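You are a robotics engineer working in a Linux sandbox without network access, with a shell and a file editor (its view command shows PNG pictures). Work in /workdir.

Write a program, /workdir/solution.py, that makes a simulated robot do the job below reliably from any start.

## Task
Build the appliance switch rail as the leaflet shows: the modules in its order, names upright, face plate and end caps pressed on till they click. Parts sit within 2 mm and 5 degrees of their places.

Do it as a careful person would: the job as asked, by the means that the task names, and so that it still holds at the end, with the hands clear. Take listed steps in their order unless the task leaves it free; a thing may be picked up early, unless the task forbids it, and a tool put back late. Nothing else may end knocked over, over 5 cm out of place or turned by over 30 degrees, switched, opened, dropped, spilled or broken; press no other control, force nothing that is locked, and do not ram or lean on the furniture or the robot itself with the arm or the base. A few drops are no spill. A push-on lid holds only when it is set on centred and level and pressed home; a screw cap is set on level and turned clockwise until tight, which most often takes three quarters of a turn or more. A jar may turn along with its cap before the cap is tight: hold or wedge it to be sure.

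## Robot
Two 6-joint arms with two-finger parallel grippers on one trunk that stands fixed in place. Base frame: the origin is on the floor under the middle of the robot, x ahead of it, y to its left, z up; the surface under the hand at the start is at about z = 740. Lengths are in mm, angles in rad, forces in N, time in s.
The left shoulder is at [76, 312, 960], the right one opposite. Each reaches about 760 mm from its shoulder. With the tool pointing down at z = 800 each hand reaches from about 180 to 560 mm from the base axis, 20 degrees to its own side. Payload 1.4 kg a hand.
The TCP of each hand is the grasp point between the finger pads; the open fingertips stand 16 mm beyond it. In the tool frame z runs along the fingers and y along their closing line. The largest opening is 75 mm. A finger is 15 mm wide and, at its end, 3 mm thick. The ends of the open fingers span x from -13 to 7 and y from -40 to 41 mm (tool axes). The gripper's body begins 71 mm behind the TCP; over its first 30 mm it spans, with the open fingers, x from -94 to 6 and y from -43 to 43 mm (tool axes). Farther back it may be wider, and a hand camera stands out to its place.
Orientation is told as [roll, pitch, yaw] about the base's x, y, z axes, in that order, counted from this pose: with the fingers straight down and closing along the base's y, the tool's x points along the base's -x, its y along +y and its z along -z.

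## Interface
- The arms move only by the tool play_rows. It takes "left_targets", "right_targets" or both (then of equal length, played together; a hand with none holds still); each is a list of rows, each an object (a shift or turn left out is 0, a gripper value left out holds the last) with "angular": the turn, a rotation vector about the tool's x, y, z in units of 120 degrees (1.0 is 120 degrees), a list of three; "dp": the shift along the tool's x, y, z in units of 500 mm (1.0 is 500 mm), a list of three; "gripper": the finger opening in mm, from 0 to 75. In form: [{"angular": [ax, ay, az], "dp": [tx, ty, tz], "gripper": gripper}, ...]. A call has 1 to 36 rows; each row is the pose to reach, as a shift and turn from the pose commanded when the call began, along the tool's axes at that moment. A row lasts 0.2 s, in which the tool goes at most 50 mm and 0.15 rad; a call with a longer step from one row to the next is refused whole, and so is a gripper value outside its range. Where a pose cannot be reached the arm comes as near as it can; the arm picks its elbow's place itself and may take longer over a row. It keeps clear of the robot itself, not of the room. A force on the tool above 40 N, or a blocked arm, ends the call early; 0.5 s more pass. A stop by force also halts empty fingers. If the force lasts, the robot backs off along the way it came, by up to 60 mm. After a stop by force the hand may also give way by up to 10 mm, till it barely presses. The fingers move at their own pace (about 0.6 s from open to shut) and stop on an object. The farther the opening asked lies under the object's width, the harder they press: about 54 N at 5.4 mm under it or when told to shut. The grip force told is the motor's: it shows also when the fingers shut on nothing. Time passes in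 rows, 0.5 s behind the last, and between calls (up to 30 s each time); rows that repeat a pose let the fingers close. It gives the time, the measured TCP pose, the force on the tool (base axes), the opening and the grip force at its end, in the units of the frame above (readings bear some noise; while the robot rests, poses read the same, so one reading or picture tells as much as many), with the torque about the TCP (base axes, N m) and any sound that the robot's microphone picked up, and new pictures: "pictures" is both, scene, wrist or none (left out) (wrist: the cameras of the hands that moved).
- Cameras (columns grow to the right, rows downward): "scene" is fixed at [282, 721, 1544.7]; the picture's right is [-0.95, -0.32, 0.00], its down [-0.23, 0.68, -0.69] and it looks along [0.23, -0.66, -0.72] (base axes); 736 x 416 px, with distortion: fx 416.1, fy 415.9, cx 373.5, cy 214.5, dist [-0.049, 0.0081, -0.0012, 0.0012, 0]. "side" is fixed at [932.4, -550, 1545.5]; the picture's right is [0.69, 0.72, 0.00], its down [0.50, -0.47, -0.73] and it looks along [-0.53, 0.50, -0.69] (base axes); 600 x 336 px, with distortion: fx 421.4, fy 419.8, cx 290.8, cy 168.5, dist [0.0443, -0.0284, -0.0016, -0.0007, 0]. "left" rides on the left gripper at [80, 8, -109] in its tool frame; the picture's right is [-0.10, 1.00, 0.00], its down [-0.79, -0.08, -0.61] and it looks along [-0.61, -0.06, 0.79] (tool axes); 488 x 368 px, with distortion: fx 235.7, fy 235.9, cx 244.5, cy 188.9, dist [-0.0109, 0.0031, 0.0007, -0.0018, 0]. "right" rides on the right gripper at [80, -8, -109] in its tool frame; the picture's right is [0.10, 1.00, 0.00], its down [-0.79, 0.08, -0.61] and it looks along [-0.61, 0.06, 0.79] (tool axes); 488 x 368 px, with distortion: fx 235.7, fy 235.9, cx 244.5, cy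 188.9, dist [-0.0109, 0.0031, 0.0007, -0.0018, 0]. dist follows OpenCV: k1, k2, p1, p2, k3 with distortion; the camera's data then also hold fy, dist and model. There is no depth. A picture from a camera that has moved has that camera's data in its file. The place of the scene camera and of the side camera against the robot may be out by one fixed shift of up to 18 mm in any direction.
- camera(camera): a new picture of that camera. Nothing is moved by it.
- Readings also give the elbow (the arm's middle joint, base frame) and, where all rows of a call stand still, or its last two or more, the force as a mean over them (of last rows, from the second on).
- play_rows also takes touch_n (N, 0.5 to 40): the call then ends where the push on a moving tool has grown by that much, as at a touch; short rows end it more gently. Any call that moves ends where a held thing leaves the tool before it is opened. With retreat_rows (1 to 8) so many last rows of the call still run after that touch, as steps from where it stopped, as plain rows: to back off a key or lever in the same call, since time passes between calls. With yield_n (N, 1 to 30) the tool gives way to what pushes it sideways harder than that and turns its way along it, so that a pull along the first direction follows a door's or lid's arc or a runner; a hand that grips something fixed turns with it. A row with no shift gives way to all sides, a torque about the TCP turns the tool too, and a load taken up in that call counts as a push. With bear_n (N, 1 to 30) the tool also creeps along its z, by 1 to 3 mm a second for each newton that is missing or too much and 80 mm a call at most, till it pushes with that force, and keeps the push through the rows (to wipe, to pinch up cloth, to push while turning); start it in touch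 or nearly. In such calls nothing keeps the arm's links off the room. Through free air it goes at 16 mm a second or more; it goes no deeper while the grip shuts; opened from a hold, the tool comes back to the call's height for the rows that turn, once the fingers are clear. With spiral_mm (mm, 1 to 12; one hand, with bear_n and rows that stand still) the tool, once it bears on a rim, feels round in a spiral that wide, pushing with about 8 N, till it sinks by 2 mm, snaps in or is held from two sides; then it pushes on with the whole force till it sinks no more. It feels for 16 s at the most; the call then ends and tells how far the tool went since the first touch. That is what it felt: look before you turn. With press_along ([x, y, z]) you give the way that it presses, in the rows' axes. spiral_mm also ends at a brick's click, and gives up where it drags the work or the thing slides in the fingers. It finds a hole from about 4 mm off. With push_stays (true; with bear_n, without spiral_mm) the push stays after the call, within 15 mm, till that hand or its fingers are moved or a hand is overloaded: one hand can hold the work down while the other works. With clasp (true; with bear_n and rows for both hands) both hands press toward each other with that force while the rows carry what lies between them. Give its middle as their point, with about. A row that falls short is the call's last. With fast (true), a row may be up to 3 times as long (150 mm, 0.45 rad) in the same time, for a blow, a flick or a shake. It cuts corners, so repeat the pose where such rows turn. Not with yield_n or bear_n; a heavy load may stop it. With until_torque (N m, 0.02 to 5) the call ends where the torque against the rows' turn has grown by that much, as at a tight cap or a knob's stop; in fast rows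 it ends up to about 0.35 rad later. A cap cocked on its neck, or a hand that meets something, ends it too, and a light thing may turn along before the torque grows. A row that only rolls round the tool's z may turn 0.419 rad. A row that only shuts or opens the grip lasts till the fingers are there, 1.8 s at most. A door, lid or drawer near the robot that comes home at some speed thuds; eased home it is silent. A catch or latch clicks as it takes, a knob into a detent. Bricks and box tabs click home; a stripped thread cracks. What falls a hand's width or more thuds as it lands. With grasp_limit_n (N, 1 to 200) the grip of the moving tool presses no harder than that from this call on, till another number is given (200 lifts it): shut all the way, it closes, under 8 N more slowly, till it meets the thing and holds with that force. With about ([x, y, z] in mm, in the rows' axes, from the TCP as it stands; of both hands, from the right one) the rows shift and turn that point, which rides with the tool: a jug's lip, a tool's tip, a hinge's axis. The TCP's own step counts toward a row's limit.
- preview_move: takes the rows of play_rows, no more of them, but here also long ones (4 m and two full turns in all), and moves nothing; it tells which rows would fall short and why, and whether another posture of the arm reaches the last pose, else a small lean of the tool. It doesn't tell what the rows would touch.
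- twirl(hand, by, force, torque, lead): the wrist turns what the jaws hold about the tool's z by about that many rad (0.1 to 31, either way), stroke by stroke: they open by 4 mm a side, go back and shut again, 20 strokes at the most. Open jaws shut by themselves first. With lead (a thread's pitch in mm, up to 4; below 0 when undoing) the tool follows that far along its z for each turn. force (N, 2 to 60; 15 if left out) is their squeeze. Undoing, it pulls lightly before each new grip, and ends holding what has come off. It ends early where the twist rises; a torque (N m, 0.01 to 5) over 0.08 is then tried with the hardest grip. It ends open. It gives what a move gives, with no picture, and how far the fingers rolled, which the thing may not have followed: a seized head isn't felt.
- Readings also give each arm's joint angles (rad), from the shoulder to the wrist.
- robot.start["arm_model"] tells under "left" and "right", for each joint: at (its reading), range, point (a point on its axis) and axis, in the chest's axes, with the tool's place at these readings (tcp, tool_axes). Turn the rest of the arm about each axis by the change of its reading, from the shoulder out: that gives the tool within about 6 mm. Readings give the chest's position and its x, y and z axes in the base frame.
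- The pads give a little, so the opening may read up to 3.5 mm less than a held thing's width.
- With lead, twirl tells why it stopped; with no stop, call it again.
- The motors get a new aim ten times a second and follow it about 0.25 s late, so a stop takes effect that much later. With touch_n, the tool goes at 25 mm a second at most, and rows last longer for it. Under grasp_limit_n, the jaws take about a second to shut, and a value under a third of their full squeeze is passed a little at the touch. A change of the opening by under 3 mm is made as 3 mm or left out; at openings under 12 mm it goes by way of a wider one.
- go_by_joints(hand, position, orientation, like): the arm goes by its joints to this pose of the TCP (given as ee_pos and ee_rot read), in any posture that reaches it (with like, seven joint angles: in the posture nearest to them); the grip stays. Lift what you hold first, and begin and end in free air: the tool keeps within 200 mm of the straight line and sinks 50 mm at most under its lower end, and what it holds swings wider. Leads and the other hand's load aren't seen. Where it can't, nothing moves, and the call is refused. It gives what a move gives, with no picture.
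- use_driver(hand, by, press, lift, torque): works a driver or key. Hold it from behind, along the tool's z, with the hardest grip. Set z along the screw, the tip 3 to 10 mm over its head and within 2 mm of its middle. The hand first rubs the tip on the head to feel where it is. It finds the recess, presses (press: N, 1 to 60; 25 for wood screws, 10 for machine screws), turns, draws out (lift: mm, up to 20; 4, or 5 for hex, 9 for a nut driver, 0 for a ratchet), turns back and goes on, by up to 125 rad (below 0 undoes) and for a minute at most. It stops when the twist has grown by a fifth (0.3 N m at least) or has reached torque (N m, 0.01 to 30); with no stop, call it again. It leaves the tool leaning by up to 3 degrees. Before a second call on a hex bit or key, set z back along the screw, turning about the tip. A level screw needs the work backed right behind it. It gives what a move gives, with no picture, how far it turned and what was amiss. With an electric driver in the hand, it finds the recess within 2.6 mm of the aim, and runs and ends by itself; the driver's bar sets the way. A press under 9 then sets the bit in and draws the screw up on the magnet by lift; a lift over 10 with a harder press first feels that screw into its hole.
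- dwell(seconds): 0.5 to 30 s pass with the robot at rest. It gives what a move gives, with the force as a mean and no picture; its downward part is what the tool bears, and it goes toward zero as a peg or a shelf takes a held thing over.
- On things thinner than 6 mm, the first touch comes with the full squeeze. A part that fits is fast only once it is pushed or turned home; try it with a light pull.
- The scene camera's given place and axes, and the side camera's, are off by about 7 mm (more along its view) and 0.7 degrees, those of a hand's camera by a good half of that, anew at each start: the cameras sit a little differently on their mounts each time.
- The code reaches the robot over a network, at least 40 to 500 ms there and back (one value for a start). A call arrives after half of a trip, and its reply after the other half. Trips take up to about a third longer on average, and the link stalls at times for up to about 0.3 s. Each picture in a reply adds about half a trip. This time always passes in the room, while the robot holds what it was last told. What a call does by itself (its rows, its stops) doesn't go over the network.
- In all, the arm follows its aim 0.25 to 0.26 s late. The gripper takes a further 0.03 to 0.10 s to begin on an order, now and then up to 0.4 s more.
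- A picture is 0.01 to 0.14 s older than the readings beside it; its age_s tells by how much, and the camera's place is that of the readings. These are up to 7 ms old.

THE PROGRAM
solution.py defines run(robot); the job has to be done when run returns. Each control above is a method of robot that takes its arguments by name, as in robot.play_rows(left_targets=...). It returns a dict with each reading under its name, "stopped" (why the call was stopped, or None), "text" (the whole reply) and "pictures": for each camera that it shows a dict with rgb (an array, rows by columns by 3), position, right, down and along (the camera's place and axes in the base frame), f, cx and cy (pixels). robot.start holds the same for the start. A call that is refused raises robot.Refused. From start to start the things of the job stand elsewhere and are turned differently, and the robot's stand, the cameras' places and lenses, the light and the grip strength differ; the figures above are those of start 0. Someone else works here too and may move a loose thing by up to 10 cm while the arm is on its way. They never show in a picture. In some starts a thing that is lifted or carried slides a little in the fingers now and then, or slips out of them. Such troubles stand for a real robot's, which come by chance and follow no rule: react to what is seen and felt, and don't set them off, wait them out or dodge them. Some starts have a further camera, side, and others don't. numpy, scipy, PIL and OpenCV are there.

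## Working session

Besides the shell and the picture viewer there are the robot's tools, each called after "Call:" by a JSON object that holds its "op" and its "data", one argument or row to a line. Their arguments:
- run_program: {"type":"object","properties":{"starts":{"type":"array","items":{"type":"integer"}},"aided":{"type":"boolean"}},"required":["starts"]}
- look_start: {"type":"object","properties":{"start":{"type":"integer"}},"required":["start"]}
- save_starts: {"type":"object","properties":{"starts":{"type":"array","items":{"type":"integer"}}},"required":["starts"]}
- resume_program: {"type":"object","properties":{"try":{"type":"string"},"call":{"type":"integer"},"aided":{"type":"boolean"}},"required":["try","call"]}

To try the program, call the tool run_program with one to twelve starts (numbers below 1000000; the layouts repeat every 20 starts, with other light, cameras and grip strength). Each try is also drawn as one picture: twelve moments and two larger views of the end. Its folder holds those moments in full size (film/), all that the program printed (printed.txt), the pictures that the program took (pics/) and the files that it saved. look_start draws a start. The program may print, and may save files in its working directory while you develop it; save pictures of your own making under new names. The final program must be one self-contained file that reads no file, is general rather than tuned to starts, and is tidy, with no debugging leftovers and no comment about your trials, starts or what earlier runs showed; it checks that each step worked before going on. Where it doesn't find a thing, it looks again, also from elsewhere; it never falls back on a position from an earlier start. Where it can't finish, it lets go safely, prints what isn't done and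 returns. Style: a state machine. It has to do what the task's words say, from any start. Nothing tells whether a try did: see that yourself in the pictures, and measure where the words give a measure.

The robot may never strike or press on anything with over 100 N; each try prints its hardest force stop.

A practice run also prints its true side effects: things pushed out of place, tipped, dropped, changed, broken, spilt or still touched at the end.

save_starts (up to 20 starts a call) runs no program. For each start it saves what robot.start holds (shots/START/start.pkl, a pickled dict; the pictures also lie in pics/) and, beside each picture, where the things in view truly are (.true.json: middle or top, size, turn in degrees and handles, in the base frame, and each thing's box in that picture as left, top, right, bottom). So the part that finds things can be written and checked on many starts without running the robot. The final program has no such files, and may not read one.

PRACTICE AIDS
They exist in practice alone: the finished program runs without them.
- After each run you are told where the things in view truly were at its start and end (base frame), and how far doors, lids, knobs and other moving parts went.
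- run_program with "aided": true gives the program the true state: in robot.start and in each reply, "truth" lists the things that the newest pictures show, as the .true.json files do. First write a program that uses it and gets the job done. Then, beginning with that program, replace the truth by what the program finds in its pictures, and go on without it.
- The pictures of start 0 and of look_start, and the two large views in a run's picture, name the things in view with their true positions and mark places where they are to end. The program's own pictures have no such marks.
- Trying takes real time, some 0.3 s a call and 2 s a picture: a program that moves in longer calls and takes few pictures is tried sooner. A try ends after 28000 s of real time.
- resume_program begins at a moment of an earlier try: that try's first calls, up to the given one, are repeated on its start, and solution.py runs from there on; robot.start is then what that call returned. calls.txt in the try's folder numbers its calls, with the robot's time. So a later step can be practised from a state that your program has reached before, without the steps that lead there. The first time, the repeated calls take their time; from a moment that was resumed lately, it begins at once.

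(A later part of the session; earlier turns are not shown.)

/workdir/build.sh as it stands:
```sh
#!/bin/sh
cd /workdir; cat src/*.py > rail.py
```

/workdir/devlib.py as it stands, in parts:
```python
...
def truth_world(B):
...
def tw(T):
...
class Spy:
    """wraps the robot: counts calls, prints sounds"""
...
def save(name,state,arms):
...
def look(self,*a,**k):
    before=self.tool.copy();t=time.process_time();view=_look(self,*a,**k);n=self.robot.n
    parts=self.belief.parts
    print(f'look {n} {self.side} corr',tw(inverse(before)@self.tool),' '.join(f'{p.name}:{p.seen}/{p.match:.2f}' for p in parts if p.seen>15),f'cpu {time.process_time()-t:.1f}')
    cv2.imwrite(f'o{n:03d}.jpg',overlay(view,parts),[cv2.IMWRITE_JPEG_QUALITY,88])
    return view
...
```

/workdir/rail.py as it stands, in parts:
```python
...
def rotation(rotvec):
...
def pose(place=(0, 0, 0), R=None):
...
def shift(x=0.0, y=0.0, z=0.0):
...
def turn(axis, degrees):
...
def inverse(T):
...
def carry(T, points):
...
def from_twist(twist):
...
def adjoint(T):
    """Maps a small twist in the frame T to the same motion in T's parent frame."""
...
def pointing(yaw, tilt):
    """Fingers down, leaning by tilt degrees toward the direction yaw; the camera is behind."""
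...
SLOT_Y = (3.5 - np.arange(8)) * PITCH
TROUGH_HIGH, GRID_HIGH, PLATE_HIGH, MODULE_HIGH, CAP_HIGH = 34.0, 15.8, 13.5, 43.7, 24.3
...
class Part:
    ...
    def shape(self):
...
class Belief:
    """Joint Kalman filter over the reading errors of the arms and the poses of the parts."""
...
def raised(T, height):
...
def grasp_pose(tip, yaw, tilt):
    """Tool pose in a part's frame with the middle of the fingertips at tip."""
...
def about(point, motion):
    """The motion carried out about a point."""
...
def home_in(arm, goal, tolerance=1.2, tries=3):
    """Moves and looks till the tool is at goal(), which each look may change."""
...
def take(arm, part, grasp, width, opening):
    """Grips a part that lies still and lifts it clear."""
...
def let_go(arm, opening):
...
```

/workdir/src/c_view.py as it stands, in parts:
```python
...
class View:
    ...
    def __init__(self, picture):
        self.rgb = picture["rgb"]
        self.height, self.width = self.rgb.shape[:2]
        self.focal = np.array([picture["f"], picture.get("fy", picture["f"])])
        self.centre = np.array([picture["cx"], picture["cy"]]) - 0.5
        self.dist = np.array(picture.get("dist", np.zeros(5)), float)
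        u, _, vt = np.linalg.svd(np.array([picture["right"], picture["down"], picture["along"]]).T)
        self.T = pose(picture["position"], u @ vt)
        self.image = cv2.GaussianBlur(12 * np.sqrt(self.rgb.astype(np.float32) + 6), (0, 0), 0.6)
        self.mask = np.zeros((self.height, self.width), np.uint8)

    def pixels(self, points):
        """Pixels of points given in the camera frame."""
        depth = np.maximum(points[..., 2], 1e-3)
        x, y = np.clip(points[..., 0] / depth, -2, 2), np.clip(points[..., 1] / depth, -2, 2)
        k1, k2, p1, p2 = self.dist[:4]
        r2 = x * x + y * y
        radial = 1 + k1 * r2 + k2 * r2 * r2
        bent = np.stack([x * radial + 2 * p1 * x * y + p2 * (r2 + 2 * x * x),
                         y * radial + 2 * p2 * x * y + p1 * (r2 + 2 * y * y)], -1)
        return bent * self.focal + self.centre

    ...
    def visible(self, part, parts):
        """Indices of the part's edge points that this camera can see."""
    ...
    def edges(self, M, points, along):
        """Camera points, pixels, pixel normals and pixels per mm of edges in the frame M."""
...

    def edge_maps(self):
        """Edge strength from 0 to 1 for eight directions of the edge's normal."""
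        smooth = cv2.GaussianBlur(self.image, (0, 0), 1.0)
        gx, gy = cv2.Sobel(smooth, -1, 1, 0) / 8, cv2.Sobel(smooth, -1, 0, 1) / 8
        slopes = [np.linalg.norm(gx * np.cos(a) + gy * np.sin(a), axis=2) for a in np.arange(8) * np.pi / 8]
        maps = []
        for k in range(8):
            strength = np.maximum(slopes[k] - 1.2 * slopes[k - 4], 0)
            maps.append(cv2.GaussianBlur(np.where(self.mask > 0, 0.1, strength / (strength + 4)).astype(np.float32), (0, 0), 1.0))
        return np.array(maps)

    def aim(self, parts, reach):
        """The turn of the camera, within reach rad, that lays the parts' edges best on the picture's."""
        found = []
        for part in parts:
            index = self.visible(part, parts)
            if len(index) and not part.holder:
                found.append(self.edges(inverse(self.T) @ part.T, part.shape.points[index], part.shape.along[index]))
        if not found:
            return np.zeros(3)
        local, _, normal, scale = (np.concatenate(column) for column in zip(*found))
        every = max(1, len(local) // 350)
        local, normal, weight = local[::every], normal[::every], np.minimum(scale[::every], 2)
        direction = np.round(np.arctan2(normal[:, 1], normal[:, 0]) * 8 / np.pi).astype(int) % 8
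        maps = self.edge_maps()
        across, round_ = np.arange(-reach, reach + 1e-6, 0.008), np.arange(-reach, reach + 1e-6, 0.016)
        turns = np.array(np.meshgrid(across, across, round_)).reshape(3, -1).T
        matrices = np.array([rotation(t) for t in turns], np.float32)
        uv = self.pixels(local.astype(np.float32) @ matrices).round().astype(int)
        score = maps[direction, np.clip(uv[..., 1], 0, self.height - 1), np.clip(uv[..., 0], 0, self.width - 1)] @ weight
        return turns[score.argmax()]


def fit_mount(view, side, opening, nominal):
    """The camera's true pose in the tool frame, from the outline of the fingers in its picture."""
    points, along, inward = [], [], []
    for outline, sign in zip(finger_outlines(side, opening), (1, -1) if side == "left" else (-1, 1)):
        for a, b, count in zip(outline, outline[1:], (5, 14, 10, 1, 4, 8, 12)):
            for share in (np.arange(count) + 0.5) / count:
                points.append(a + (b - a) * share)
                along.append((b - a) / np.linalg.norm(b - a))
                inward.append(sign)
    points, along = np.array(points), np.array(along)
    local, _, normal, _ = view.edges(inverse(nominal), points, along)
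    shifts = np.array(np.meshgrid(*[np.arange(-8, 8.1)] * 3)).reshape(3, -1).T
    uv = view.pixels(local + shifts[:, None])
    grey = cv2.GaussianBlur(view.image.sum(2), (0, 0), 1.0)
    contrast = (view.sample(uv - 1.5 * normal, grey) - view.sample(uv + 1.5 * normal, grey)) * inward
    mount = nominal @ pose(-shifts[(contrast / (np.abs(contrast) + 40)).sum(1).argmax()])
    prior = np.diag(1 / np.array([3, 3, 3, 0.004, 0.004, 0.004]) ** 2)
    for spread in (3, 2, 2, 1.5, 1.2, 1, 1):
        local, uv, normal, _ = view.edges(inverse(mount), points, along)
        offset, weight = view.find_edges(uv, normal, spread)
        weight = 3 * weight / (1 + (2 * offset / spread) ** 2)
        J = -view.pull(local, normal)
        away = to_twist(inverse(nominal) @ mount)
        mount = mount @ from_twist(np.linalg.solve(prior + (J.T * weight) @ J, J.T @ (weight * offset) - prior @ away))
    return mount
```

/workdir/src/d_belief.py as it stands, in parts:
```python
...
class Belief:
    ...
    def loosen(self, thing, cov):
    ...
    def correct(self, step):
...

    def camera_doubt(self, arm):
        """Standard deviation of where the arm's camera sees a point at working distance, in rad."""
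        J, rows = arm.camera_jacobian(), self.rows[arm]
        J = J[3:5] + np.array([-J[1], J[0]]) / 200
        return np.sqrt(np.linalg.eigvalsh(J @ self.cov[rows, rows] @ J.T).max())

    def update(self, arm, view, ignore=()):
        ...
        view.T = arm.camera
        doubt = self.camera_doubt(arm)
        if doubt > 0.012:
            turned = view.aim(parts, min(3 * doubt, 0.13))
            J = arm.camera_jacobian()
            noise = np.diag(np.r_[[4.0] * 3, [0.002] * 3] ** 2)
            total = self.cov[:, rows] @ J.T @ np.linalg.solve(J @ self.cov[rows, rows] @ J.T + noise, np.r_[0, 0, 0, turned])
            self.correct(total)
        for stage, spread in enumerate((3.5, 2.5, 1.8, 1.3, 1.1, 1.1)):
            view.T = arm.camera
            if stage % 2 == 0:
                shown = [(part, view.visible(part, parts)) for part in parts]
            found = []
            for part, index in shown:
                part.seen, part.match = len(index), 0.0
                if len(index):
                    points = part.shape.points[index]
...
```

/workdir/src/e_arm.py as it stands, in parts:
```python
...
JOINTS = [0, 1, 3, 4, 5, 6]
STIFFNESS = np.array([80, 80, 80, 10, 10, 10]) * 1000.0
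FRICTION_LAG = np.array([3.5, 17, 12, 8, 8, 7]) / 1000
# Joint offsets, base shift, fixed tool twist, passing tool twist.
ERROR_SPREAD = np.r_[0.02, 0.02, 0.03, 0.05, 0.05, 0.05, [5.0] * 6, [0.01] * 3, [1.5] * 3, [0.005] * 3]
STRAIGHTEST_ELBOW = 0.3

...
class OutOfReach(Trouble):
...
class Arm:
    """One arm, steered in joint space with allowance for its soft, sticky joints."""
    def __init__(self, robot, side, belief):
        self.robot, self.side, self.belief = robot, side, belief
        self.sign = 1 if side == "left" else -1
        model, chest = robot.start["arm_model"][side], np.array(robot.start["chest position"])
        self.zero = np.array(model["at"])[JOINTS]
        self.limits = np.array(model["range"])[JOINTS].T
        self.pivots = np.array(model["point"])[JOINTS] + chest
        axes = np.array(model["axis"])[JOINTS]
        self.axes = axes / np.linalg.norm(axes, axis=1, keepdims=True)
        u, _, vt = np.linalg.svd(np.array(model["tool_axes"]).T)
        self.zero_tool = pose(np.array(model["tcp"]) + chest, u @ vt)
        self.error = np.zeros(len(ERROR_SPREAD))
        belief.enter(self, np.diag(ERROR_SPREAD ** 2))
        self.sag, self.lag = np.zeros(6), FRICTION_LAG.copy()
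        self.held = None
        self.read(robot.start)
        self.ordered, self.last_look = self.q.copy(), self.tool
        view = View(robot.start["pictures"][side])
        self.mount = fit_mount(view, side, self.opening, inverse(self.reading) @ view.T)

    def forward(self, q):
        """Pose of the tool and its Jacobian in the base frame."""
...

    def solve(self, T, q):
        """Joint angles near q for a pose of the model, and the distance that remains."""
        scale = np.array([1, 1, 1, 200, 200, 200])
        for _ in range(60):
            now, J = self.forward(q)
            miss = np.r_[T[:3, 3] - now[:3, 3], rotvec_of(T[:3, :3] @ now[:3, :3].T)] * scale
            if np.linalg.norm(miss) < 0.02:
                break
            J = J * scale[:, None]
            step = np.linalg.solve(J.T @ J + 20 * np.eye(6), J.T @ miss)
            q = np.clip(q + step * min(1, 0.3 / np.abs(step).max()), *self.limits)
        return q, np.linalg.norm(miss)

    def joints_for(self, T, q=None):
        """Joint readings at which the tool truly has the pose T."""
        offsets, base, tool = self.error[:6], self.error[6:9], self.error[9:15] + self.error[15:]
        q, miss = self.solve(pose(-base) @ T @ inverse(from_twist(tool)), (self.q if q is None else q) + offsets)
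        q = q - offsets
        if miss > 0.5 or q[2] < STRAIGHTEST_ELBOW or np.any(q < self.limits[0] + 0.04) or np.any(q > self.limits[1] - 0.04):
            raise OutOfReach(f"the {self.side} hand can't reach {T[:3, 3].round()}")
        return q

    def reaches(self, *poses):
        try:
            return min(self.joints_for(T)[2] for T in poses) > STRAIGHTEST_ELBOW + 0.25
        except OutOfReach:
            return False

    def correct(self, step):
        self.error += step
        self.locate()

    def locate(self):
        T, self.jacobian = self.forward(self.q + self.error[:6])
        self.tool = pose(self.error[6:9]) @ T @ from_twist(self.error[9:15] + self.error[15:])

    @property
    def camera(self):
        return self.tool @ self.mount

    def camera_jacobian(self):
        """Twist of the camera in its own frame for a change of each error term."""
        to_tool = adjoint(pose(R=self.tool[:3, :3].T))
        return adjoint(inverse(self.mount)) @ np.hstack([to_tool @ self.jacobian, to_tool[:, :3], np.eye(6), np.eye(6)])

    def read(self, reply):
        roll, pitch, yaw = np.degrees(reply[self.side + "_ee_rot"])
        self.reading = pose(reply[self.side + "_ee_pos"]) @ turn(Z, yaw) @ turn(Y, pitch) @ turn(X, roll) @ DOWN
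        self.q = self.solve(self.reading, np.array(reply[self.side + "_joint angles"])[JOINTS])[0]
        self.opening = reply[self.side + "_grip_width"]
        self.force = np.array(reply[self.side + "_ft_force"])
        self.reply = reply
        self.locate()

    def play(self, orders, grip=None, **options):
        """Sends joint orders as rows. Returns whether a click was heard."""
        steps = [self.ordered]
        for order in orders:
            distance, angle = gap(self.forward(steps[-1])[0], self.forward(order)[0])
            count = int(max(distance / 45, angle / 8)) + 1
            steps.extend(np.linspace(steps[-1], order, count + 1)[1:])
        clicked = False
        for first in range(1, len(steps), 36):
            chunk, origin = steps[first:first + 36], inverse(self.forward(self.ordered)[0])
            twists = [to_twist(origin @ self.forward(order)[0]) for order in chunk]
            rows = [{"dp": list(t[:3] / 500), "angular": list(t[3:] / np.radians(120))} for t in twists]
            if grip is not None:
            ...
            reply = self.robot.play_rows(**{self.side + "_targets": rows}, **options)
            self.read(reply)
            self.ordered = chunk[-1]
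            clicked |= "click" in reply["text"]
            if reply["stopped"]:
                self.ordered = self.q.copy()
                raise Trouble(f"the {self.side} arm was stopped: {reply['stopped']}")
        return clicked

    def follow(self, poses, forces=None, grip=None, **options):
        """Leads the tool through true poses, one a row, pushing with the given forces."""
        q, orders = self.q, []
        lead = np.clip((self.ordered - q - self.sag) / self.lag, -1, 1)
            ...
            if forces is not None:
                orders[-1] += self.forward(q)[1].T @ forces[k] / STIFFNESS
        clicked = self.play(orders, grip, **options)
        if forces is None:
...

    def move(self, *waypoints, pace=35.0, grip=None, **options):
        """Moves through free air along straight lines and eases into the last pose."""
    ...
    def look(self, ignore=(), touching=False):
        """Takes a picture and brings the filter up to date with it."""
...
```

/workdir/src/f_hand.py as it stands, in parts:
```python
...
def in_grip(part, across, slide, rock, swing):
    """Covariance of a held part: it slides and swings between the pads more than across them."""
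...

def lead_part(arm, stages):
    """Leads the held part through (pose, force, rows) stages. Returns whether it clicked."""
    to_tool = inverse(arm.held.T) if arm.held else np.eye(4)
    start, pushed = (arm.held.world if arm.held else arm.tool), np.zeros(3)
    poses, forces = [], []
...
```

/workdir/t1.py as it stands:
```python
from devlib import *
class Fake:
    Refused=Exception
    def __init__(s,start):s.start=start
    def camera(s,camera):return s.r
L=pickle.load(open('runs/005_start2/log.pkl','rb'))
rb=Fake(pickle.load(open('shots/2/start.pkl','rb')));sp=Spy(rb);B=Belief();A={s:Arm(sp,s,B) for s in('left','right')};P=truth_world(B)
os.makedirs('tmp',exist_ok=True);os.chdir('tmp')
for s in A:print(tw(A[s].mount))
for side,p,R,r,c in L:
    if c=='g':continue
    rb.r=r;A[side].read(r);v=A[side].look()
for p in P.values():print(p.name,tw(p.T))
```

```bash
cd /workdir/src && python3 - <<'E'
import re
s=open('c_view.py').read()
a=s.index('    def edge_maps(self):');b=s.index('def fit_mount')
s=s[:a]+'''    def edge_maps(self):
        """Edge strength from 0 to 1 for eight directions of the edge's normal."""
        if self.maps is None:
            smooth = cv2.GaussianBlur(self.image, (0, 0), 0.8)
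            gx, gy = cv2.Sobel(smooth, -1, 1, 0) / 8, cv2.Sobel(smooth, -1, 0, 1) / 8
            slopes = [np.linalg.norm(gx * np.cos(a) + gy * np.sin(a), axis=2) for a in np.arange(8) * np.pi / 8]
            self.maps = np.zeros((8, self.height, self.width), np.float32)
            for k in range(8):
                strength = np.maximum(slopes[k] - 1.2 * slopes[k - 4], 0)
                self.maps[k] = cv2.GaussianBlur(np.where(self.mask > 0, 0.15, strength / (strength + 4)), (0, 0), 0.8)
        return self.maps

    def search(self, chosen, parts, cov, tries=1200):
        """The twist of the chosen parts about the camera, drawn from cov, that fits the edges best."""
        found = []
        for part in chosen:
            index = self.visible(part, parts)
            if len(index):
                found.append(self.edges(inverse(self.T) @ part.world, part.shape.points[index], part.shape.along[index]))
        if sum(len(local) for local, *_ in found) < 12:
            return np.zeros(6)
        local, _, normal, scale = (np.concatenate(column) for column in zip(*found))
        random = np.random.default_rng(0)
        some = random.permutation(len(local))[:260]
        local, normal, weight = local[some].astype(np.float32), normal[some], np.minimum(scale[some], 2)
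        direction = np.round(np.arctan2(normal[:, 1], normal[:, 0]) * 8 / np.pi).astype(int) % 8
        maps, root = self.edge_maps(), np.linalg.cholesky(cov + 1e-10 * np.eye(6))
        best = np.zeros((1, 6))
        for width, count, keep in ((1.4, tries, 16), (0.45, tries // 2, 6), (0.15, tries // 4, 1)):
            draws = np.r_[best, best[np.arange(count) % len(best)] + width * random.standard_normal((count, 6))]
            twists = (draws @ root.T).astype(np.float32)
            turned = np.array([rotation(twist[3:]).T for twist in twists], np.float32)
            uv = self.pixels(local @ turned + twists[:, None, :3]).round().astype(int)
            strength = maps[direction, np.clip(uv[..., 1], 0, self.height - 1), np.clip(uv[..., 0], 0, self.width - 1)]
            score = strength @ weight / weight.sum() - 0.002 * (draws ** 2).sum(1)
            best = draws[np.argsort(-score)[:keep]]
        return root @ best[0]


'''+s[b:]
s=s.replace("        self.mask = np.zeros((self.height, self.width), np.uint8)\n","        self.mask = np.zeros((self.height, self.width), np.uint8)\n        self.maps = None\n")
s=s.replace("k1, k2, p1, p2 = self.dist[:4]","k1, k2, p1, p2 = self.dist[:4].tolist()")
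open('c_view.py','w').write(s)

s=open('d_belief.py').read()
a=s.index('    def camera_doubt');b=s.index('        for stage, spread in')
s=s[:a]+'''    def doubt(self, part):
        """Roughly how far, in mm, the part's edges may lie from where they are thought to be."""
        variance = np.diag(self.cov)[self.rows[part]]
        return np.sqrt(variance[:3].max() + variance[3:].max() * part.shape.radius ** 2)

    def update(self, arm, view, ignore=()):
        """Fits the picture of the arm's camera; sets how well each part matches it."""
        parts = [part for part in self.parts if part not in ignore and part.holder in (None, arm)]
        rows, prior = self.rows[arm], np.linalg.inv(self.cov)
        total = np.zeros(len(prior))
        vague = [part for part in parts if self.doubt(part) > (1.5 if part.holder else 2.5)]
        groups = [(arm, [part for part in parts if not part.holder and part not in vague])]
        for thing, chosen in groups + [(part, [part]) for part in vague]:
            view.T, own = arm.camera, self.rows[thing]
            J = -arm.camera_jacobian() if thing is arm else adjoint(inverse(view.T) @ thing.world)
            cov = J @ self.cov[own, own] @ J.T
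            twist = view.search(chosen, parts, cov, 6000 if np.trace(cov[3:, 3:]) > 0.04 ** 2 else 1200)
            step = np.zeros(len(prior))
            step[own] = self.cov[own, own] @ J.T @ np.linalg.solve(cov + 1e-10 * np.eye(6), twist)
            total += step
            self.correct(step)
'''+s[b:]
s=s.replace("(3.5, 2.5, 1.8, 1.3, 1.1, 1.1)","(2.5, 2.0, 1.6, 1.3, 1.1, 1.1)")
open('d_belief.py','w').write(s)

s=open('e_arm.py').read()
s=s.replace('''# Joint offsets, base shift, fixed tool twist, passing tool twist.
ERROR_SPREAD = np.r_[0.02, 0.02, 0.03, 0.05, 0.05, 0.05, [5.0] * 6, [0.01] * 3, [1.5] * 3, [0.005] * 3]
''','''BACKLASH = np.array([0.003, 0, 0, 0, 0, 0])
FLEX = np.array([0.1, 0.1, 0.04, 0.05, 0.12, 0.08])
# Errors of the readings: joint offsets, joint flex, base shift, fixed and passing twist of the tool.
ERROR_SPREAD = np.r_[0.02, 0.03, 0.05, 0.07, 0.05, 0.05, [0.04] * 6, [5.0] * 6, [0.01] * 3, [1.3] * 3, [0.004] * 3]
''')
s=s.replace('''        self.held = None
        self.read(robot.start)
        self.ordered, self.last_look = self.q.copy(), self.tool
''','''        self.held = None
        self.q = np.array(robot.start[side + "_joint angles"])[JOINTS]
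        self.ordered, self.slack = self.q, np.zeros(6)
        self.read(robot.start)
        self.ordered, self.last_look = self.q, self.tool
''')
a=s.index('    def joints_for');b=s.index('    def reaches')
s=s[:a]+'''    def joints_for(self, T, q=None):
        """Joint readings at which the unloaded tool truly has the pose T."""
        offsets, base, tool = self.error[:6], self.error[12:15], self.error[15:21] + self.error[21:]
        q, miss = self.solve(pose(-base) @ T @ inverse(from_twist(tool)), (self.q if q is None else q) + offsets, offsets)
        q = q - offsets
        if miss > 0.5 or q[2] < STRAIGHTEST_ELBOW or np.any(q < self.limits[0] + 0.04) or np.any(q > self.limits[1] - 0.04):
            raise OutOfReach(f"the {self.side} hand can't reach {T[:3, 3].round()}")
        return q

'''+s[b:]
s=s.replace("def solve(self, T, q):","def solve(self, T, q, offsets=0.0):").replace("np.abs(step).max()), *self.limits)","np.abs(step).max()), *(self.limits + offsets))")
a=s.index('    def locate');b=s.index('    @property\n    def camera(self)')
s=s[:a]+'''    def locate(self):
        self.links = self.q - self.slack - (FLEX + self.error[6:12]) * self.load
        T, self.jacobian = self.forward(self.links + self.error[:6])
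        self.tool = pose(self.error[12:15]) @ T @ from_twist(self.error[15:21] + self.error[21:])

'''+s[b:]
s=s.replace('''        return adjoint(inverse(self.mount)) @ np.hstack([to_tool @ self.jacobian, to_tool[:, :3], np.eye(6), np.eye(6)])''','''        joints = to_tool @ self.jacobian
        return adjoint(inverse(self.mount)) @ np.hstack([joints, -joints * self.load, to_tool[:, :3], np.eye(6), np.eye(6)])''')
s=s.replace('''        self.q = self.solve(self.reading, np.array(reply[self.side + "_joint angles"])[JOINTS])[0]
''','''        before, self.q = self.q, self.solve(self.reading, np.array(reply[self.side + "_joint angles"])[JOINTS])[0]
        self.slack = np.clip(self.slack + self.q - before, -BACKLASH, BACKLASH)
        stretch = self.ordered - self.q - self.sag
        self.load = stretch - np.clip(stretch, -self.lag, self.lag)
''')
s=s.replace('''            self.read(reply)
            self.ordered = chunk[-1]
''','''            for order in chunk:
                q = np.clip(self.q, order - self.sag - self.lag, order - self.sag + self.lag)
                self.q, self.slack = q, np.clip(self.slack + q - self.q, -BACKLASH, BACKLASH)
            self.ordered = chunk[-1]
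            self.read(reply)
''').replace("self.ordered = self.q.copy()\n                raise","self.ordered = self.q\n                self.read(reply)\n                raise")
a=s.index('        q, orders = self.q, []');b=s.index('        clicked = self.play(orders')
s=s[:a]+'''        links, orders = self.links, []
        lead = np.clip((self.ordered - self.q - self.sag) / self.lag, -1, 1)
        slack = self.slack
        for k, T in enumerate(poses):
            previous, links = links, self.joints_for(T, links)
            lead = np.clip(lead + (links - previous) / (0.1 * self.lag), -1, 1)
            slack = np.clip(slack + (links - previous) * 10, -BACKLASH, BACKLASH)
            q = links + slack
            orders.append(q + self.sag + lead * self.lag)
            if forces is not None:
                orders[-1] += (1 + FLEX) * (self.forward(q)[1].T @ forces[k]) / STIFFNESS
'''+s[b:]
s=s.replace('''        self.locate()
        self.belief.update(self, view, ignore)
''','''        self.locate()
        if self.held:
            self.belief.loosen(self.held, in_grip(self.held, 0.05, 0.4, 0.1, 0.5))
        self.belief.update(self, view, ignore)
''')
open('e_arm.py','w').write(s)
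s=open('f_hand.py').read()
s=s.replace('''def lead_part(arm, stages):''','''def lead_part(arm, stages, pushed=(0, 0, 0)):''').replace("start, pushed = (arm.held.world if arm.held else arm.tool), np.zeros(3)","start, pushed = (arm.held.world if arm.held else arm.tool), np.asarray(pushed, float)")
open('f_hand.py','w').write(s)
E
cd /workdir; ./build.sh; sed -i "s/rb.r=r;A\[side\].read(r);/rb.r=r;A[side].read(r);A[side].ordered=A[side].q;A[side].read(r);/" t1.py; python3 t1.py | cut -c1-200 | head -16
```

```text
[  83.2    5.4 -110.8  -28.4  -31.8   91.8]
[  79.   -12.9 -105.3  -30.4  -27.8   81.2]
look 1 left corr [ 0.6  1.7 -2.4 -0.  -0.3 -4.4] board:207/0.93 trough:696/0.86 grid:860/0.91 plate:782/0.94 fuse1:169/0.89 blue:158/0.95 fuse2:163/0.85 yellow:161/0.89 capL:120/0.92 cpu 0.8
look 2 left corr [ 1.  -1.6  0.8 -0.2 -0.   0.4] board:197/0.94 trough:714/0.86 grid:823/0.93 plate:580/0.94 red:17/1.00 fuse1:154/0.90 blue:161/0.86 fuse2:160/0.82 yellow:158/0.85 green:160/0.94 capL
look 3 left corr [-0.2 -0.6 -0.5  0.2  0.  -0.3] board:81/1.00 trough:395/0.94 grid:788/0.95 plate:775/0.94 fuse1:139/0.86 blue:158/0.94 fuse2:160/0.84 yellow:153/0.85 capL:109/0.88 cpu 0.5
look 4 left corr [-0.6 -0.3 -0.1 -0.   0.  -0. ] board:78/1.00 trough:156/0.94 grid:353/0.96 plate:498/0.83 fuse1:153/0.83 blue:130/0.98 fuse2:154/0.84 yellow:134/0.91 capL:120/0.88 cpu 0.5
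look 5 left corr [ 0.2 -0.7  0.3  0.2 -0.1  0. ] board:77/0.97 plate:162/0.88 fuse1:42/0.86 blue:138/0.85 fuse2:148/0.81 yellow:157/0.86 capL:120/0.80 cpu 0.4
look 6 left corr [-0.2  0.6  0.3 -0.7  0.3  0.1] board:98/1.00 fuse1:21/0.90 blue:156/0.89 fuse2:140/0.81 yellow:142/0.98 capL:105/0.63 cpu 0.4
look 7 left corr [ 0.2 -0.2 -0.2 -0.1  0.2  0. ] board:65/0.95 trough:198/0.99 grid:114/0.88 plate:45/0.87 fuse1:140/0.89 yellow:134/0.97 cpu 0.4
look 8 left corr [ 2.2 -0.4  0.1  0.1  0.5  0. ] board:68/0.91 trough:658/0.90 grid:604/0.94 plate:519/0.92 green:32/0.88 cpu 0.5
look 9 left corr [ 0.6  0.2 -0.6  0.  -0.  -0.2] board:57/0.86 trough:586/0.92 grid:758/0.97 plate:624/0.94 red:107/0.89 fuse3:143/0.86 green:141/0.79 fuse4:87/0.86 capR:42/0.83 cpu 0.5
look 10 left corr [-1.4 -0.1  1.1  0.1 -0.3  0.3] board:75/0.85 trough:458/0.99 grid:820/0.95 plate:644/0.91 fuse1:160/0.76 cpu 0.4
look 11 left corr [-0.1 -0.   0.7 -0.1  0.1  0.1] board:65/0.62 grid:547/0.98 plate:815/0.91 cpu 0.4
look 12 left corr [-0.   0.3 -0.3  0.   0.2 -0. ] board:47/0.57 plate:603/0.95 cpu 0.4
look 13 right corr [ 0.9  1.3 -4.  -1.  -1.8  1.7] board:175/0.98 trough:505/0.75 grid:888/0.86 plate:795/0.92 red:143/0.86 fuse3:155/0.74 green:170/0.89 fuse4:158/0.84 capR:120/0.93 cpu 0.8
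look 14 right corr [ 0.4  0.6  0.6  0.2 -0.  -0.1] board:196/0.97 trough:680/0.73 grid:859/0.89 plate:571/0.92 red:152/0.84 fuse3:158/0.82 green:135/0.84 fuse4:157/0.83 capR:120/0.88 cpu 0.4
```

```bash
cd /workdir/src && python3 - <<'E'
s=open('e_arm.py').read()
s=s.replace('''        before, self.q = self.q, self.solve(self.reading, np.array(reply[self.side + "_joint angles"])[JOINTS])[0]
        self.slack = np.clip(self.slack + self.q - before, -BACKLASH, BACKLASH)
''','''        self.q = self.solve(self.reading, np.array(reply[self.side + "_joint angles"])[JOINTS])[0]
''')
open('e_arm.py','w').write(s)
E
cd /workdir; ./build.sh; cat >> devlib.py <<'E'
def load(robot,path):
    n,state=pickle.load(open('/workdir/runs/'+path,'rb'));robot=Spy(robot,n)
    for a in state[1]:a.robot=robot;a.reply=robot.start
    return robot,state
def tr_(robot,name,near=None):
    ts=[t for t in robot.last.get('truth') or [] if name in t['name']]
    if near is not None and ts: ts=[min(ts,key=lambda t:np.linalg.norm(np.array(t['centre'])-near))]
    return [(t['centre'],t['yaw']+90,t['tilt'],t['foot_top_z']) for t in ts]
E
sed -i "s/parts=self.belief.parts/parts=[p for p in self.belief.parts if p.holder in(None,self)]/" devlib.py
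cat > solution.py <<'E'
import sys;sys.path.insert(0,'/workdir')
from devlib import *
def run(robot):
    robot=Spy(robot);B=Belief();L,R=A=[Arm(robot,s,B) for s in('left','right')];P=truth_world(B)
    g,tr=P['grid'],P['trough']
    L.move(shift(470,200,1000)@pointing(0,10));L.look()
    L.move(shift(500,120,900)@pointing(0,25));L.look()
    G=grasp_pose((1,0,7),0,32)
    take(L,g,G,61.1,75)
    L.move(raised(L.tool,30),pace=10);L.look()
    mouth=lambda:tr.T@shift(z=TROUGH_HIGH)
    L.move(mouth()@shift(z=35)@inverse(g.T));L.look()
    save('a',(B,A,P),A)
    c=np.array([23.5,125,0]);s=np.sign(c)
    def at(ox,oy,z,roll,pitch): return mouth()@pose((-s[0]*ox,-s[1]*oy,z))@about(c,turn(Y,s[0]*roll)@turn(X,-s[1]*pitch))
    def show(k): print('==',k,tw(inverse(mouth())@g.world),'corner',carry(inverse(mouth())@g.world,c)-c,'F',L.force,tr_(robot,'grid'))
    home_in(L,lambda:at(4,5,5,8,1.2)@inverse(g.T),2);show('hover')
    f0=np.zeros(3)
    for k,T,f in[('down',at(4,5,-4,8,1.2),-Z),('y',at(4,0,-4,8,1.2),4*s*Y-Z),('pitch',at(4,0,-4,8,-.3),4*s*Y-2*Z),('x',at(0,0,-5,8,0),3*s-2*Z),('level',at(0,0,-6,0,0),3*s-3*Z),('press',at(0,0,-8,0,0),-8*Z),('press',at(0,0,-8,0,0),-16*Z)]:
        lead_part(L,[(T,f,6),(T,f,2)],f0);f0=f;L.look(touching=True);show(k)
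    lead_part(L,[(g.world,0*Z,6)],f0)
    let_go(L,75);L.move(raised(L.tool,40),pace=10);L.look();show('end')
    L.move(shift(470,120,940)@pointing(0,10));L.look();show('end')
    save('b',(B,A,P),A)
    m=P['yellow'];G=grasp_pose((0,0,33.5),-90,10)
    L.move(raised(m.T@G,100))
    take(L,m,G,30,46);print(L.opening,tw(G@m.T))
    L.move(raised(L.tool,65),pace=15);L.look();print(tw(G@m.T),tr_(robot,'yellow'))
    mouth=lambda:g.T@shift(0,SLOT_Y[4],GRID_HIGH)
    L.move(mouth()@shift(z=25)@inverse(m.T));L.look();print(tw(G@m.T),tr_(robot,'yellow'))
    save('c',(B,A,P),A)
    c=np.array([-17.5,10.6,0]);s=np.sign(c)
    def show(k): print('==',k,tw(inverse(mouth())@m.world),'corner',carry(inverse(mouth())@m.world,c)-c,'F',L.force,tr_(robot,'yellow'))
    home_in(L,lambda:at(3,3,4,5,8)@inverse(m.T),1.5);show('hover')
    f0=np.zeros(3)
    for k,T,f in[('down',at(3,3,-3,5,8),-.5*Z),('slide',at(0,0,-5,5,8),2.5*s-Z),('deeper',at(0,0,-8,4,6),2*s-2*Z),('level',at(0,0,-12,0,0),1*s-2*Z),('press',at(0,0,-28,0,0),-3*Z),('press',at(0,0,-28.3,0,0),-8*Z),('press',at(0,0,-28.3,0,0),-16*Z)]:
        lead_part(L,[(T,f,6),(T,f,2)],f0);f0=f;L.look(touching=True);show(k)
    lead_part(L,[(m.world,0*Z,6)],f0)
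    let_go(L,42);L.move(raised(L.tool,40),pace=10);L.look();show('end')
    save('d',(B,A,P),A)
E
```

```text
(no output)
```

Call:
{"op": "run_program", "data": {
  "starts": [1],
  "aided": true
}}

```text
start 1: the program ran to its end; ended at 127 s after 71 calls; force stops 0; side effects: none; picture: runs/009_start1/film.png
truly, at the start (base frame, mm): module grid middle [571.0, 45.0, 768.0], turned -90.0 degrees; red hob module middle [493.0, -225.0, 774.0], turned -90.0 degrees; white fuse module middle [493.0, 250.0, 774.0], turned -90.0 degrees; blue fridge module middle [568.0, 415.0, 774.0], turned -90.0 degrees; white fuse module middle [493.0, 380.0, 774.0], turned -90.0 degrees; yellow hood module middle [493.0, 315.0, 774.0], turned -90.0 degrees; white fuse module middle [568.0, -325.0, 774.0], turned -90.0 degrees; green washer module middle [493.0, -160.0, 774.0], turned -90.0 degrees; white fuse module middle [493.0, -290.0, 774.0], turned -90.0 degrees; face plate middle [656.0, 45.0, 767.0], turned -90.0 degrees; end cap middle [493.0, 445.0, 766.0], turned -90.0 degrees; end cap middle [493.0, -355.0, 766.0], turned -90.0 degrees; aluminium trough middle [484.0, 56.0, 769.0], turned -90.0 degrees; switch kit board middle [568.0, 45.0, 751.0], turned -90.0 degrees
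truly, at the end (base frame, mm): module grid middle [483.0, 46.0, 786.0], turned -90.0 degrees; red hob module middle [493.0, -225.0, 774.0], turned -90.0 degrees; white fuse module middle [493.0, 250.0, 774.0], turned -90.0 degrees; blue fridge module middle [568.0, 415.0, 774.0], turned -90.0 degrees; white fuse module middle [493.0, 380.0, 774.0], turned -90.0 degrees; yellow hood module middle [483.0, 32.0, 788.0], turned -90.0 degrees; white fuse module middle [568.0, -325.0, 774.0], turned -90.0 degrees; green washer module middle [493.0, -160.0, 774.0], turned -90.0 degrees; white fuse module middle [493.0, -290.0, 774.0], turned -90.0 degrees; face plate middle [656.0, 45.0, 767.0], turned -90.0 degrees; end cap middle [493.0, 445.0, 766.0], turned -90.0 degrees; end cap middle [493.0, -355.0, 766.0], turned -90.0 degrees; aluminium trough middle [484.0, 56.0, 769.0], turned -90.0 degrees; switch kit board middle [568.0, 45.0, 751.0], turned -90.0 degrees; switch rail leaflet middle [813.0, -9.0, 873.0], turned -89.0 degrees
rough:143/0.55 grid:279/0.86 plate:458/0.83 red:59/0.83 yellow:95/0.87 green:73/0.96 cpu 0.2
== hover [ 2.4 -3.1  7.  -7.9 -4.9 -0.6] corner [ 2.7 -3.1  4. ] F [ 2.  -1.6 -0.5] [([484.0, 31.0, 821.0], -1.0, 8, [796.0, 846.0])]
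look 55 left corr [-0.1  0.2 -0.4 -0.1  0.1  0. ] board:91/0.92 trough:138/0.68 grid:290/0.86 plate:459/0.82 red:58/0.76 yellow:96/0.85 green:77/0.94 cpu 0.2
== down [ 2.8 -3.4  2.2 -8.4 -5.2 -0.2] corner [ 3.  -3.6 -1. ] F [ 0.1 -0.2  4.5] [([484.0, 30.0, 816.0], -1.0, 9, [791.0, 841.0])]
look 57 left corr [-0.2  2.7  0.7 -0.3 -0.3  0.1] board:90/0.86 trough:153/0.65 grid:309/0.90 plate:451/0.80 red:32/0.59 yellow:78/0.86 green:73/0.89 cpu 0.2
== slide [ 0.3  0.5 -2.2 -8.5 -4.9 -0.2] corner [ 0.4  0.3 -5.3] F [ 2.7 -4.2  0.1] [([482.0, 34.0, 812.0], -1.0, 8, [786.0, 837.0])]
look 59 left corr [ 0.   0.4 -0.1  0.   0.1  0.1] board:77/0.84 trough:151/0.74 grid:308/0.92 plate:439/0.79 yellow:73/0.95 green:56/0.98 cpu 0.2
== deeper [ 0.5  0.4 -6.8 -6.5 -3.9 -0.2] corner [ 0.6  0.3 -9.2] F [ 0.6 -0.4  0.1] [([482.0, 33.0, 807.0], 0.0, 6, [783.0, 831.0])]
look 61 left corr [ 0.5 -1.   1.   0.  -0.  -0.1] board:45/0.67 trough:136/0.75 grid:341/0.92 plate:374/0.82 yellow:65/0.92 cpu 0.2
== level [ -0.1   1.2 -17.7   0.   -0.2  -0. ] corner [ -0.1   1.3 -17.8] F [ 0.8 -0.6 -0.6] [([483.0, 32.0, 796.0], 0.0, 2, [774.0, 819.0])]
look 63 left corr [ 1.1 -1.1 -0.7  0.2  0.2 -0.1] board:39/0.56 trough:116/0.65 grid:344/0.93 plate:349/0.81 yellow:57/0.93 cpu 0.2
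== press [ -0.1   1.3 -25.4  -0.   -0.2   0.2] corner [ -0.2   1.2 -25.4] F [-0.9  2.2  5.4] [([483.0, 32.0, 788.0], 0.0, 2, [766.0, 811.0])]
look 65 left corr [ 0.5  0.1  0.3 -0.   0.1 -0. ] board:38/0.58 trough:113/0.67 grid:343/0.94 plate:347/0.79 yellow:57/0.98 cpu 0.2
== press [ -0.2   1.3 -25.3   0.1   0.    0.2] corner [ -0.2   1.3 -25.3] F [-1.3  3.   9.2] [([483.0, 32.0, 788.0], 0.0, 2, [766.0, 811.0])]
look 67 left corr [ 1.6 -0.5  0.2  0.   0.3 -0.1] board:38/0.53 trough:117/0.74 grid:344/0.94 plate:347/0.79 yellow:57/0.93 cpu 0.2
== press [ -0.2   1.2 -25.4  -0.2  -0.    0.2] corner [ -0.2   1.2 -25.4] F [-1.1  1.1 18.1] [([483.0, 32.0, 788.0], 0.0, 2, [766.0, 811.0])]
look 71 left corr [-2.6 -0.8  1.4  0.2 -0.4  0.2] board:85/0.84 trough:199/0.78 grid:418/0.96 plate:444/0.93 yellow:100/0.96 green:96/0.97 cpu 0.2
== end [ -0.1   1.5 -25.1   0.1   0.    0.4] corner [ -0.2   1.4 -25.1] F [-0.3 -0.3 -0.4] [([483.0, 32.0, 788.0], 0.0, 0, [766.0, 810.0])]
CHECKPOINT d after call 71
```

```bash
cd /workdir; grep -v '^look' runs/009_start1/printed.txt | cut -c1-250
```

```text
CHECKPOINT a after call 17
== hover [-3.8 -3.5 11.5 -1.1  8.3  0.5] corner [-5.2 -3.4  5.8] F [-2.2 -0.6 -0.7] [([481.0, 42.0, 805.0], 1.0, 8, [792.0, 819.0])]
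== down [-5.6 -5.1  0.5 -1.4  8.5 -0.2] corner [-5.8 -5.2 -6. ] F [-1.3  1.4  2.3] [([479.0, 40.0, 794.0], 0.0, 8, [780.0, 809.0])]
== y [-5.   1.2  1.2 -1.1  8.3 -0.1] corner [-5.3  1.1 -4.6] F [-0.9 -3.  -2.1] [([480.0, 46.0, 795.0], 0.0, 8, [781.0, 808.0])]
== pitch [-6.8  1.  -1.2  0.4  8.8 -0.3] corner [-6.4  0.9 -3.9] F [-1.3 -1.4  1.8] [([479.0, 46.0, 792.0], 0.0, 9, [780.0, 805.0])]
== x [ 0.1  1.2 -3.7  0.4  8.1  0.2] corner [-0.5  1.3 -6.1] F [-4.2 -4.7  1.9] [([485.0, 46.0, 791.0], 0.0, 8, [779.0, 802.0])]
== level [ 1.   0.9 -8.   0.  -0.2  0.4] corner [ 0.3  1.1 -7.9] F [ 0.3 -4.2  1.3] [([485.0, 46.0, 786.0], 0.0, 0, [778.0, 794.0])]
== press [ 0.3  0.3 -7.9 -0.1  0.   0.2] corner [-0.   0.4 -8. ] F [ 2.  -2.5  8. ] [([484.0, 46.0, 786.0], 0.0, 0, [778.0, 794.0])]
== press [-2.9 -3.5 -7.8 -0.3 -0.1 -0.2] corner [-2.5 -3.6 -8.3] F [ 2.8 -1.7 17.2] [([484.0, 46.0, 786.0], 0.0, 0, [778.0, 794.0])]
== end [-2.7  0.4 -8.   0.1 -0.4  0.1] corner [-3.   0.4 -7.6] F [-0.4  0.1 -1. ] [([484.0, 46.0, 786.0], 0.0, 0, [778.0, 794.0])]
== end [-1.7  1.  -8.6 -0.1 -0.6 -0.2] corner [-1.2  0.9 -8.6] F [-2.4  1.1 -1.5] [([484.0, 46.0, 786.0], 0.0, 0, [778.0, 794.0])]
CHECKPOINT b after call 39
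29.0 [-0.  -1.1 -0.9 -0.4  0.  -0. ]
[-0.1 -1.7 -1.  -1.5  0.  -0. ] [([493.0, 316.0, 838.0], 0.0, 0, [816.0, 860.0])]
[-0.  -1.3 -0.7 -1.4 -0.1 -0. ] [([480.0, 36.0, 838.0], -1.0, 2, [815.0, 860.0])]
CHECKPOINT c after call 51
== hover [ 2.4 -3.1  7.  -7.9 -4.9 -0.6] corner [ 2.7 -3.1  4. ] F [ 2.  -1.6 -0.5] [([484.0, 31.0, 821.0], -1.0, 8, [796.0, 846.0])]
== down [ 2.8 -3.4  2.2 -8.4 -5.2 -0.2] corner [ 3.  -3.6 -1. ] F [ 0.1 -0.2  4.5] [([484.0, 30.0, 816.0], -1.0, 9, [791.0, 841.0])]
== slide [ 0.3  0.5 -2.2 -8.5 -4.9 -0.2] corner [ 0.4  0.3 -5.3] F [ 2.7 -4.2  0.1] [([482.0, 34.0, 812.0], -1.0, 8, [786.0, 837.0])]
== deeper [ 0.5  0.4 -6.8 -6.5 -3.9 -0.2] corner [ 0.6  0.3 -9.2] F [ 0.6 -0.4  0.1] [([482.0, 33.0, 807.0], 0.0, 6, [783.0, 831.0])]
== level [ -0.1   1.2 -17.7   0.   -0.2  -0. ] corner [ -0.1   1.3 -17.8] F [ 0.8 -0.6 -0.6] [([483.0, 32.0, 796.0], 0.0, 2, [774.0, 819.0])]
== press [ -0.1   1.3 -25.4  -0.   -0.2   0.2] corner [ -0.2   1.2 -25.4] F [-0.9  2.2  5.4] [([483.0, 32.0, 788.0], 0.0, 2, [766.0, 811.0])]
== press [ -0.2   1.3 -25.3   0.1   0.    0.2] corner [ -0.2   1.3 -25.3] F [-1.3  3.   9.2] [([483.0, 32.0, 788.0], 0.0, 2, [766.0, 811.0])]
== press [ -0.2   1.2 -25.4  -0.2  -0.    0.2] corner [ -0.2   1.2 -25.4] F [-1.1  1.1 18.1] [([483.0, 32.0, 788.0], 0.0, 2, [766.0, 811.0])]
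== end [ -0.1   1.5 -25.1   0.1   0.    0.4] corner [ -0.2   1.4 -25.1] F [-0.3 -0.3 -0.4] [([483.0, 32.0, 788.0], 0.0, 0, [766.0, 810.0])]
CHECKPOINT d after call 71
```

```bash
cd /workdir; ls -l --time-style=full-iso runs/009_start1 | awk '{print $7,$9}' | head -50 | tr '\n' ' '; ls -ld --time-style=full-iso runs/008* runs/008*/log.pkl runs/008*/o002.jpg runs/008*/solution.py| awk '{print $7,$9}'; grep '^look' runs/009_start1/printed.txt | cut -c1-180 | sed -n 9,26p; python3 mont.py v/m.jpg 2 0.8 runs/009_start1/o0{39,53,67,71}.jpg
```

```text
  00:00:00.000000000 calls.txt 23:31:23.875663277 ck_a.pkl 23:33:02.501181400 ck_b.pkl 23:33:41.445484285 ck_c.pkl 23:35:11.812248700 ck_d.pkl 23:35:26.379941300 film 00:00:00.000000000 film.png 23:30:46.121864244 o002.jpg 23:30:51.377203073 o004.jpg 23:30:55.793045861 o006.jpg 23:31:00.455980386 o008.jpg 23:31:04.368405605 o010.jpg 23:31:09.263268656 o012.jpg 23:31:17.971418834 o015.jpg 23:31:23.873365996 o017.jpg 23:31:31.275091810 o019.jpg 23:31:39.478945078 o021.jpg 23:31:50.466879097 o023.jpg 23:31:58.923950376 o025.jpg 23:32:09.901852758 o027.jpg 23:32:21.622427261 o029.jpg 23:32:33.113784200 o031.jpg 23:32:41.820429248 o033.jpg 23:32:56.429760987 o037.jpg 23:33:02.498446698 o039.jpg 23:33:12.360006831 o042.jpg 23:33:17.176581157 o044.jpg 23:33:22.107328383 o046.jpg 23:33:33.003936518 o049.jpg 23:33:41.443001143 o051.jpg 23:33:47.083937112 o053.jpg 23:33:53.935937401 o055.jpg 23:34:03.462899773 o057.jpg 23:34:16.207890759 o059.jpg 23:34:25.239475099 o061.jpg 23:34:33.920279418 o063.jpg 23:34:42.940710410 o065.jpg 23:34:53.709411742 o067.jpg 23:35:11.809555638 o071.jpg 23:35:11.556193907 pics 23:35:11.812248700 printed.txt 23:30:39.779857198 solution.py 23:27:14.011920533 runs/008_start1
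23:25:52.063917077 runs/008_start1/log.pkl
23:22:26.562156781 runs/008_start1/o002.jpg
23:22:21.198597645 runs/008_start1/solution.py
23:26:48.067919439 runs/008_start8
23:25:31.014545872 runs/008_start8/log.pkl
23:22:26.878761908 runs/008_start8/o002.jpg
23:22:22.025757156 runs/008_start8/solution.py
look 19 left corr [-1.8  0.4 -1.6 -0.1 -0.3 -0.1] board:107/1.00 trough:301/0.96 grid:733/0.89 plate:398/0.87 cpu 0.2
look 21 left corr [-0.1  0.1 -0.1 -0.  -0.  -0. ] board:101/1.00 trough:137/0.93 grid:732/0.96 plate:398/0.88 cpu 0.2
look 23 left corr [-0.7  0.3  0.4 -0.2 -0.2  0. ] board:103/0.99 trough:189/0.86 grid:732/0.92 plate:389/0.88 cpu 0.2
look 25 left corr [ 0.  -0.6 -0.9 -0.  -0.   0.1] board:100/1.00 grid:732/0.98 plate:390/0.87 cpu 0.2
look 27 left corr [-0.1 -0.2  0.8  0.2 -0.1 -0.1] board:97/1.00 trough:264/0.74 grid:643/0.96 plate:387/0.92 cpu 0.2
look 29 left corr [ 1.1 -2.3  0.7  0.2  0.   0.1] board:104/1.00 trough:267/0.70 grid:605/0.96 plate:402/0.92 cpu 0.2
look 31 left corr [-0.5  3.4 -0.3 -0.6  0.2  0. ] board:104/0.99 trough:269/0.77 grid:604/0.96 plate:403/0.89 cpu 0.2
look 33 left corr [-0.2 -1.  -1.2 -0.1 -0.5 -0. ] board:105/0.70 trough:150/0.79 grid:604/0.95 plate:407/0.73 cpu 0.2
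look 37 left corr [ 3.7 -0.6  0.1  0.3  0.2 -0.2] board:103/0.79 trough:217/0.77 grid:730/1.00 plate:564/0.89 green:27/0.26 cpu 0.5
look 39 left corr [-0.2  1.7 -1.1 -0.1 -0.4  0.2] board:161/0.80 trough:420/0.47 grid:730/1.00 plate:600/0.93 fuse1:154/0.77 blue:108/0.88 fuse2:74/0.80 yellow:157/0.89 green:75/0.
look 42 left corr [-1.7  5.  -1.4  0.   1.2 -0.2] board:71/0.90 trough:198/0.86 grid:171/0.83 plate:182/0.90 fuse1:142/0.89 fuse2:46/1.00 yellow:140/0.98 cpu 0.2
look 44 left corr [-0.4  0.5  0.1 -0.  -0.  -0.1] board:55/0.93 trough:141/0.84 grid:26/0.81 plate:153/0.87 fuse1:141/0.93 fuse2:73/0.97 yellow:139/0.99 cpu 0.2
look 46 left corr [-0.   0.1 -0.3  0.   0.  -0. ] board:44/0.95 trough:51/0.80 plate:85/0.85 fuse1:125/0.96 fuse2:95/0.94 yellow:137/0.99 cpu 0.2
look 49 left corr [ 0.7 -0.5  1.1 -0.1  0.1  0. ] board:70/0.94 trough:164/0.87 grid:249/0.65 plate:410/0.93 fuse2:49/1.00 yellow:96/0.93 cpu 0.2
look 51 left corr [ 3.2 -3.  -0.   0.1  0.4  0.2] board:77/0.99 trough:218/0.94 grid:301/0.79 plate:490/0.95 yellow:96/0.79 green:71/0.99 cpu 0.2
look 53 left corr [ 0.3 -0.4  0.6 -0.2 -0.1 -0. ] board:95/0.96 trough:143/0.55 grid:279/0.86 plate:458/0.83 red:59/0.83 yellow:95/0.87 green:73/0.96 cpu 0.2
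look 55 left corr [-0.1  0.2 -0.4 -0.1  0.1  0. ] board:91/0.92 trough:138/0.68 grid:290/0.86 plate:459/0.82 red:58/0.76 yellow:96/0.85 green:77/0.94 cpu 0.2
look 57 left corr [-0.2  2.7  0.7 -0.3 -0.3  0.1] board:90/0.86 trough:153/0.65 grid:309/0.90 plate:451/0.80 red:32/0.59 yellow:78/0.86 green:73/0.89 cpu 0.2
```

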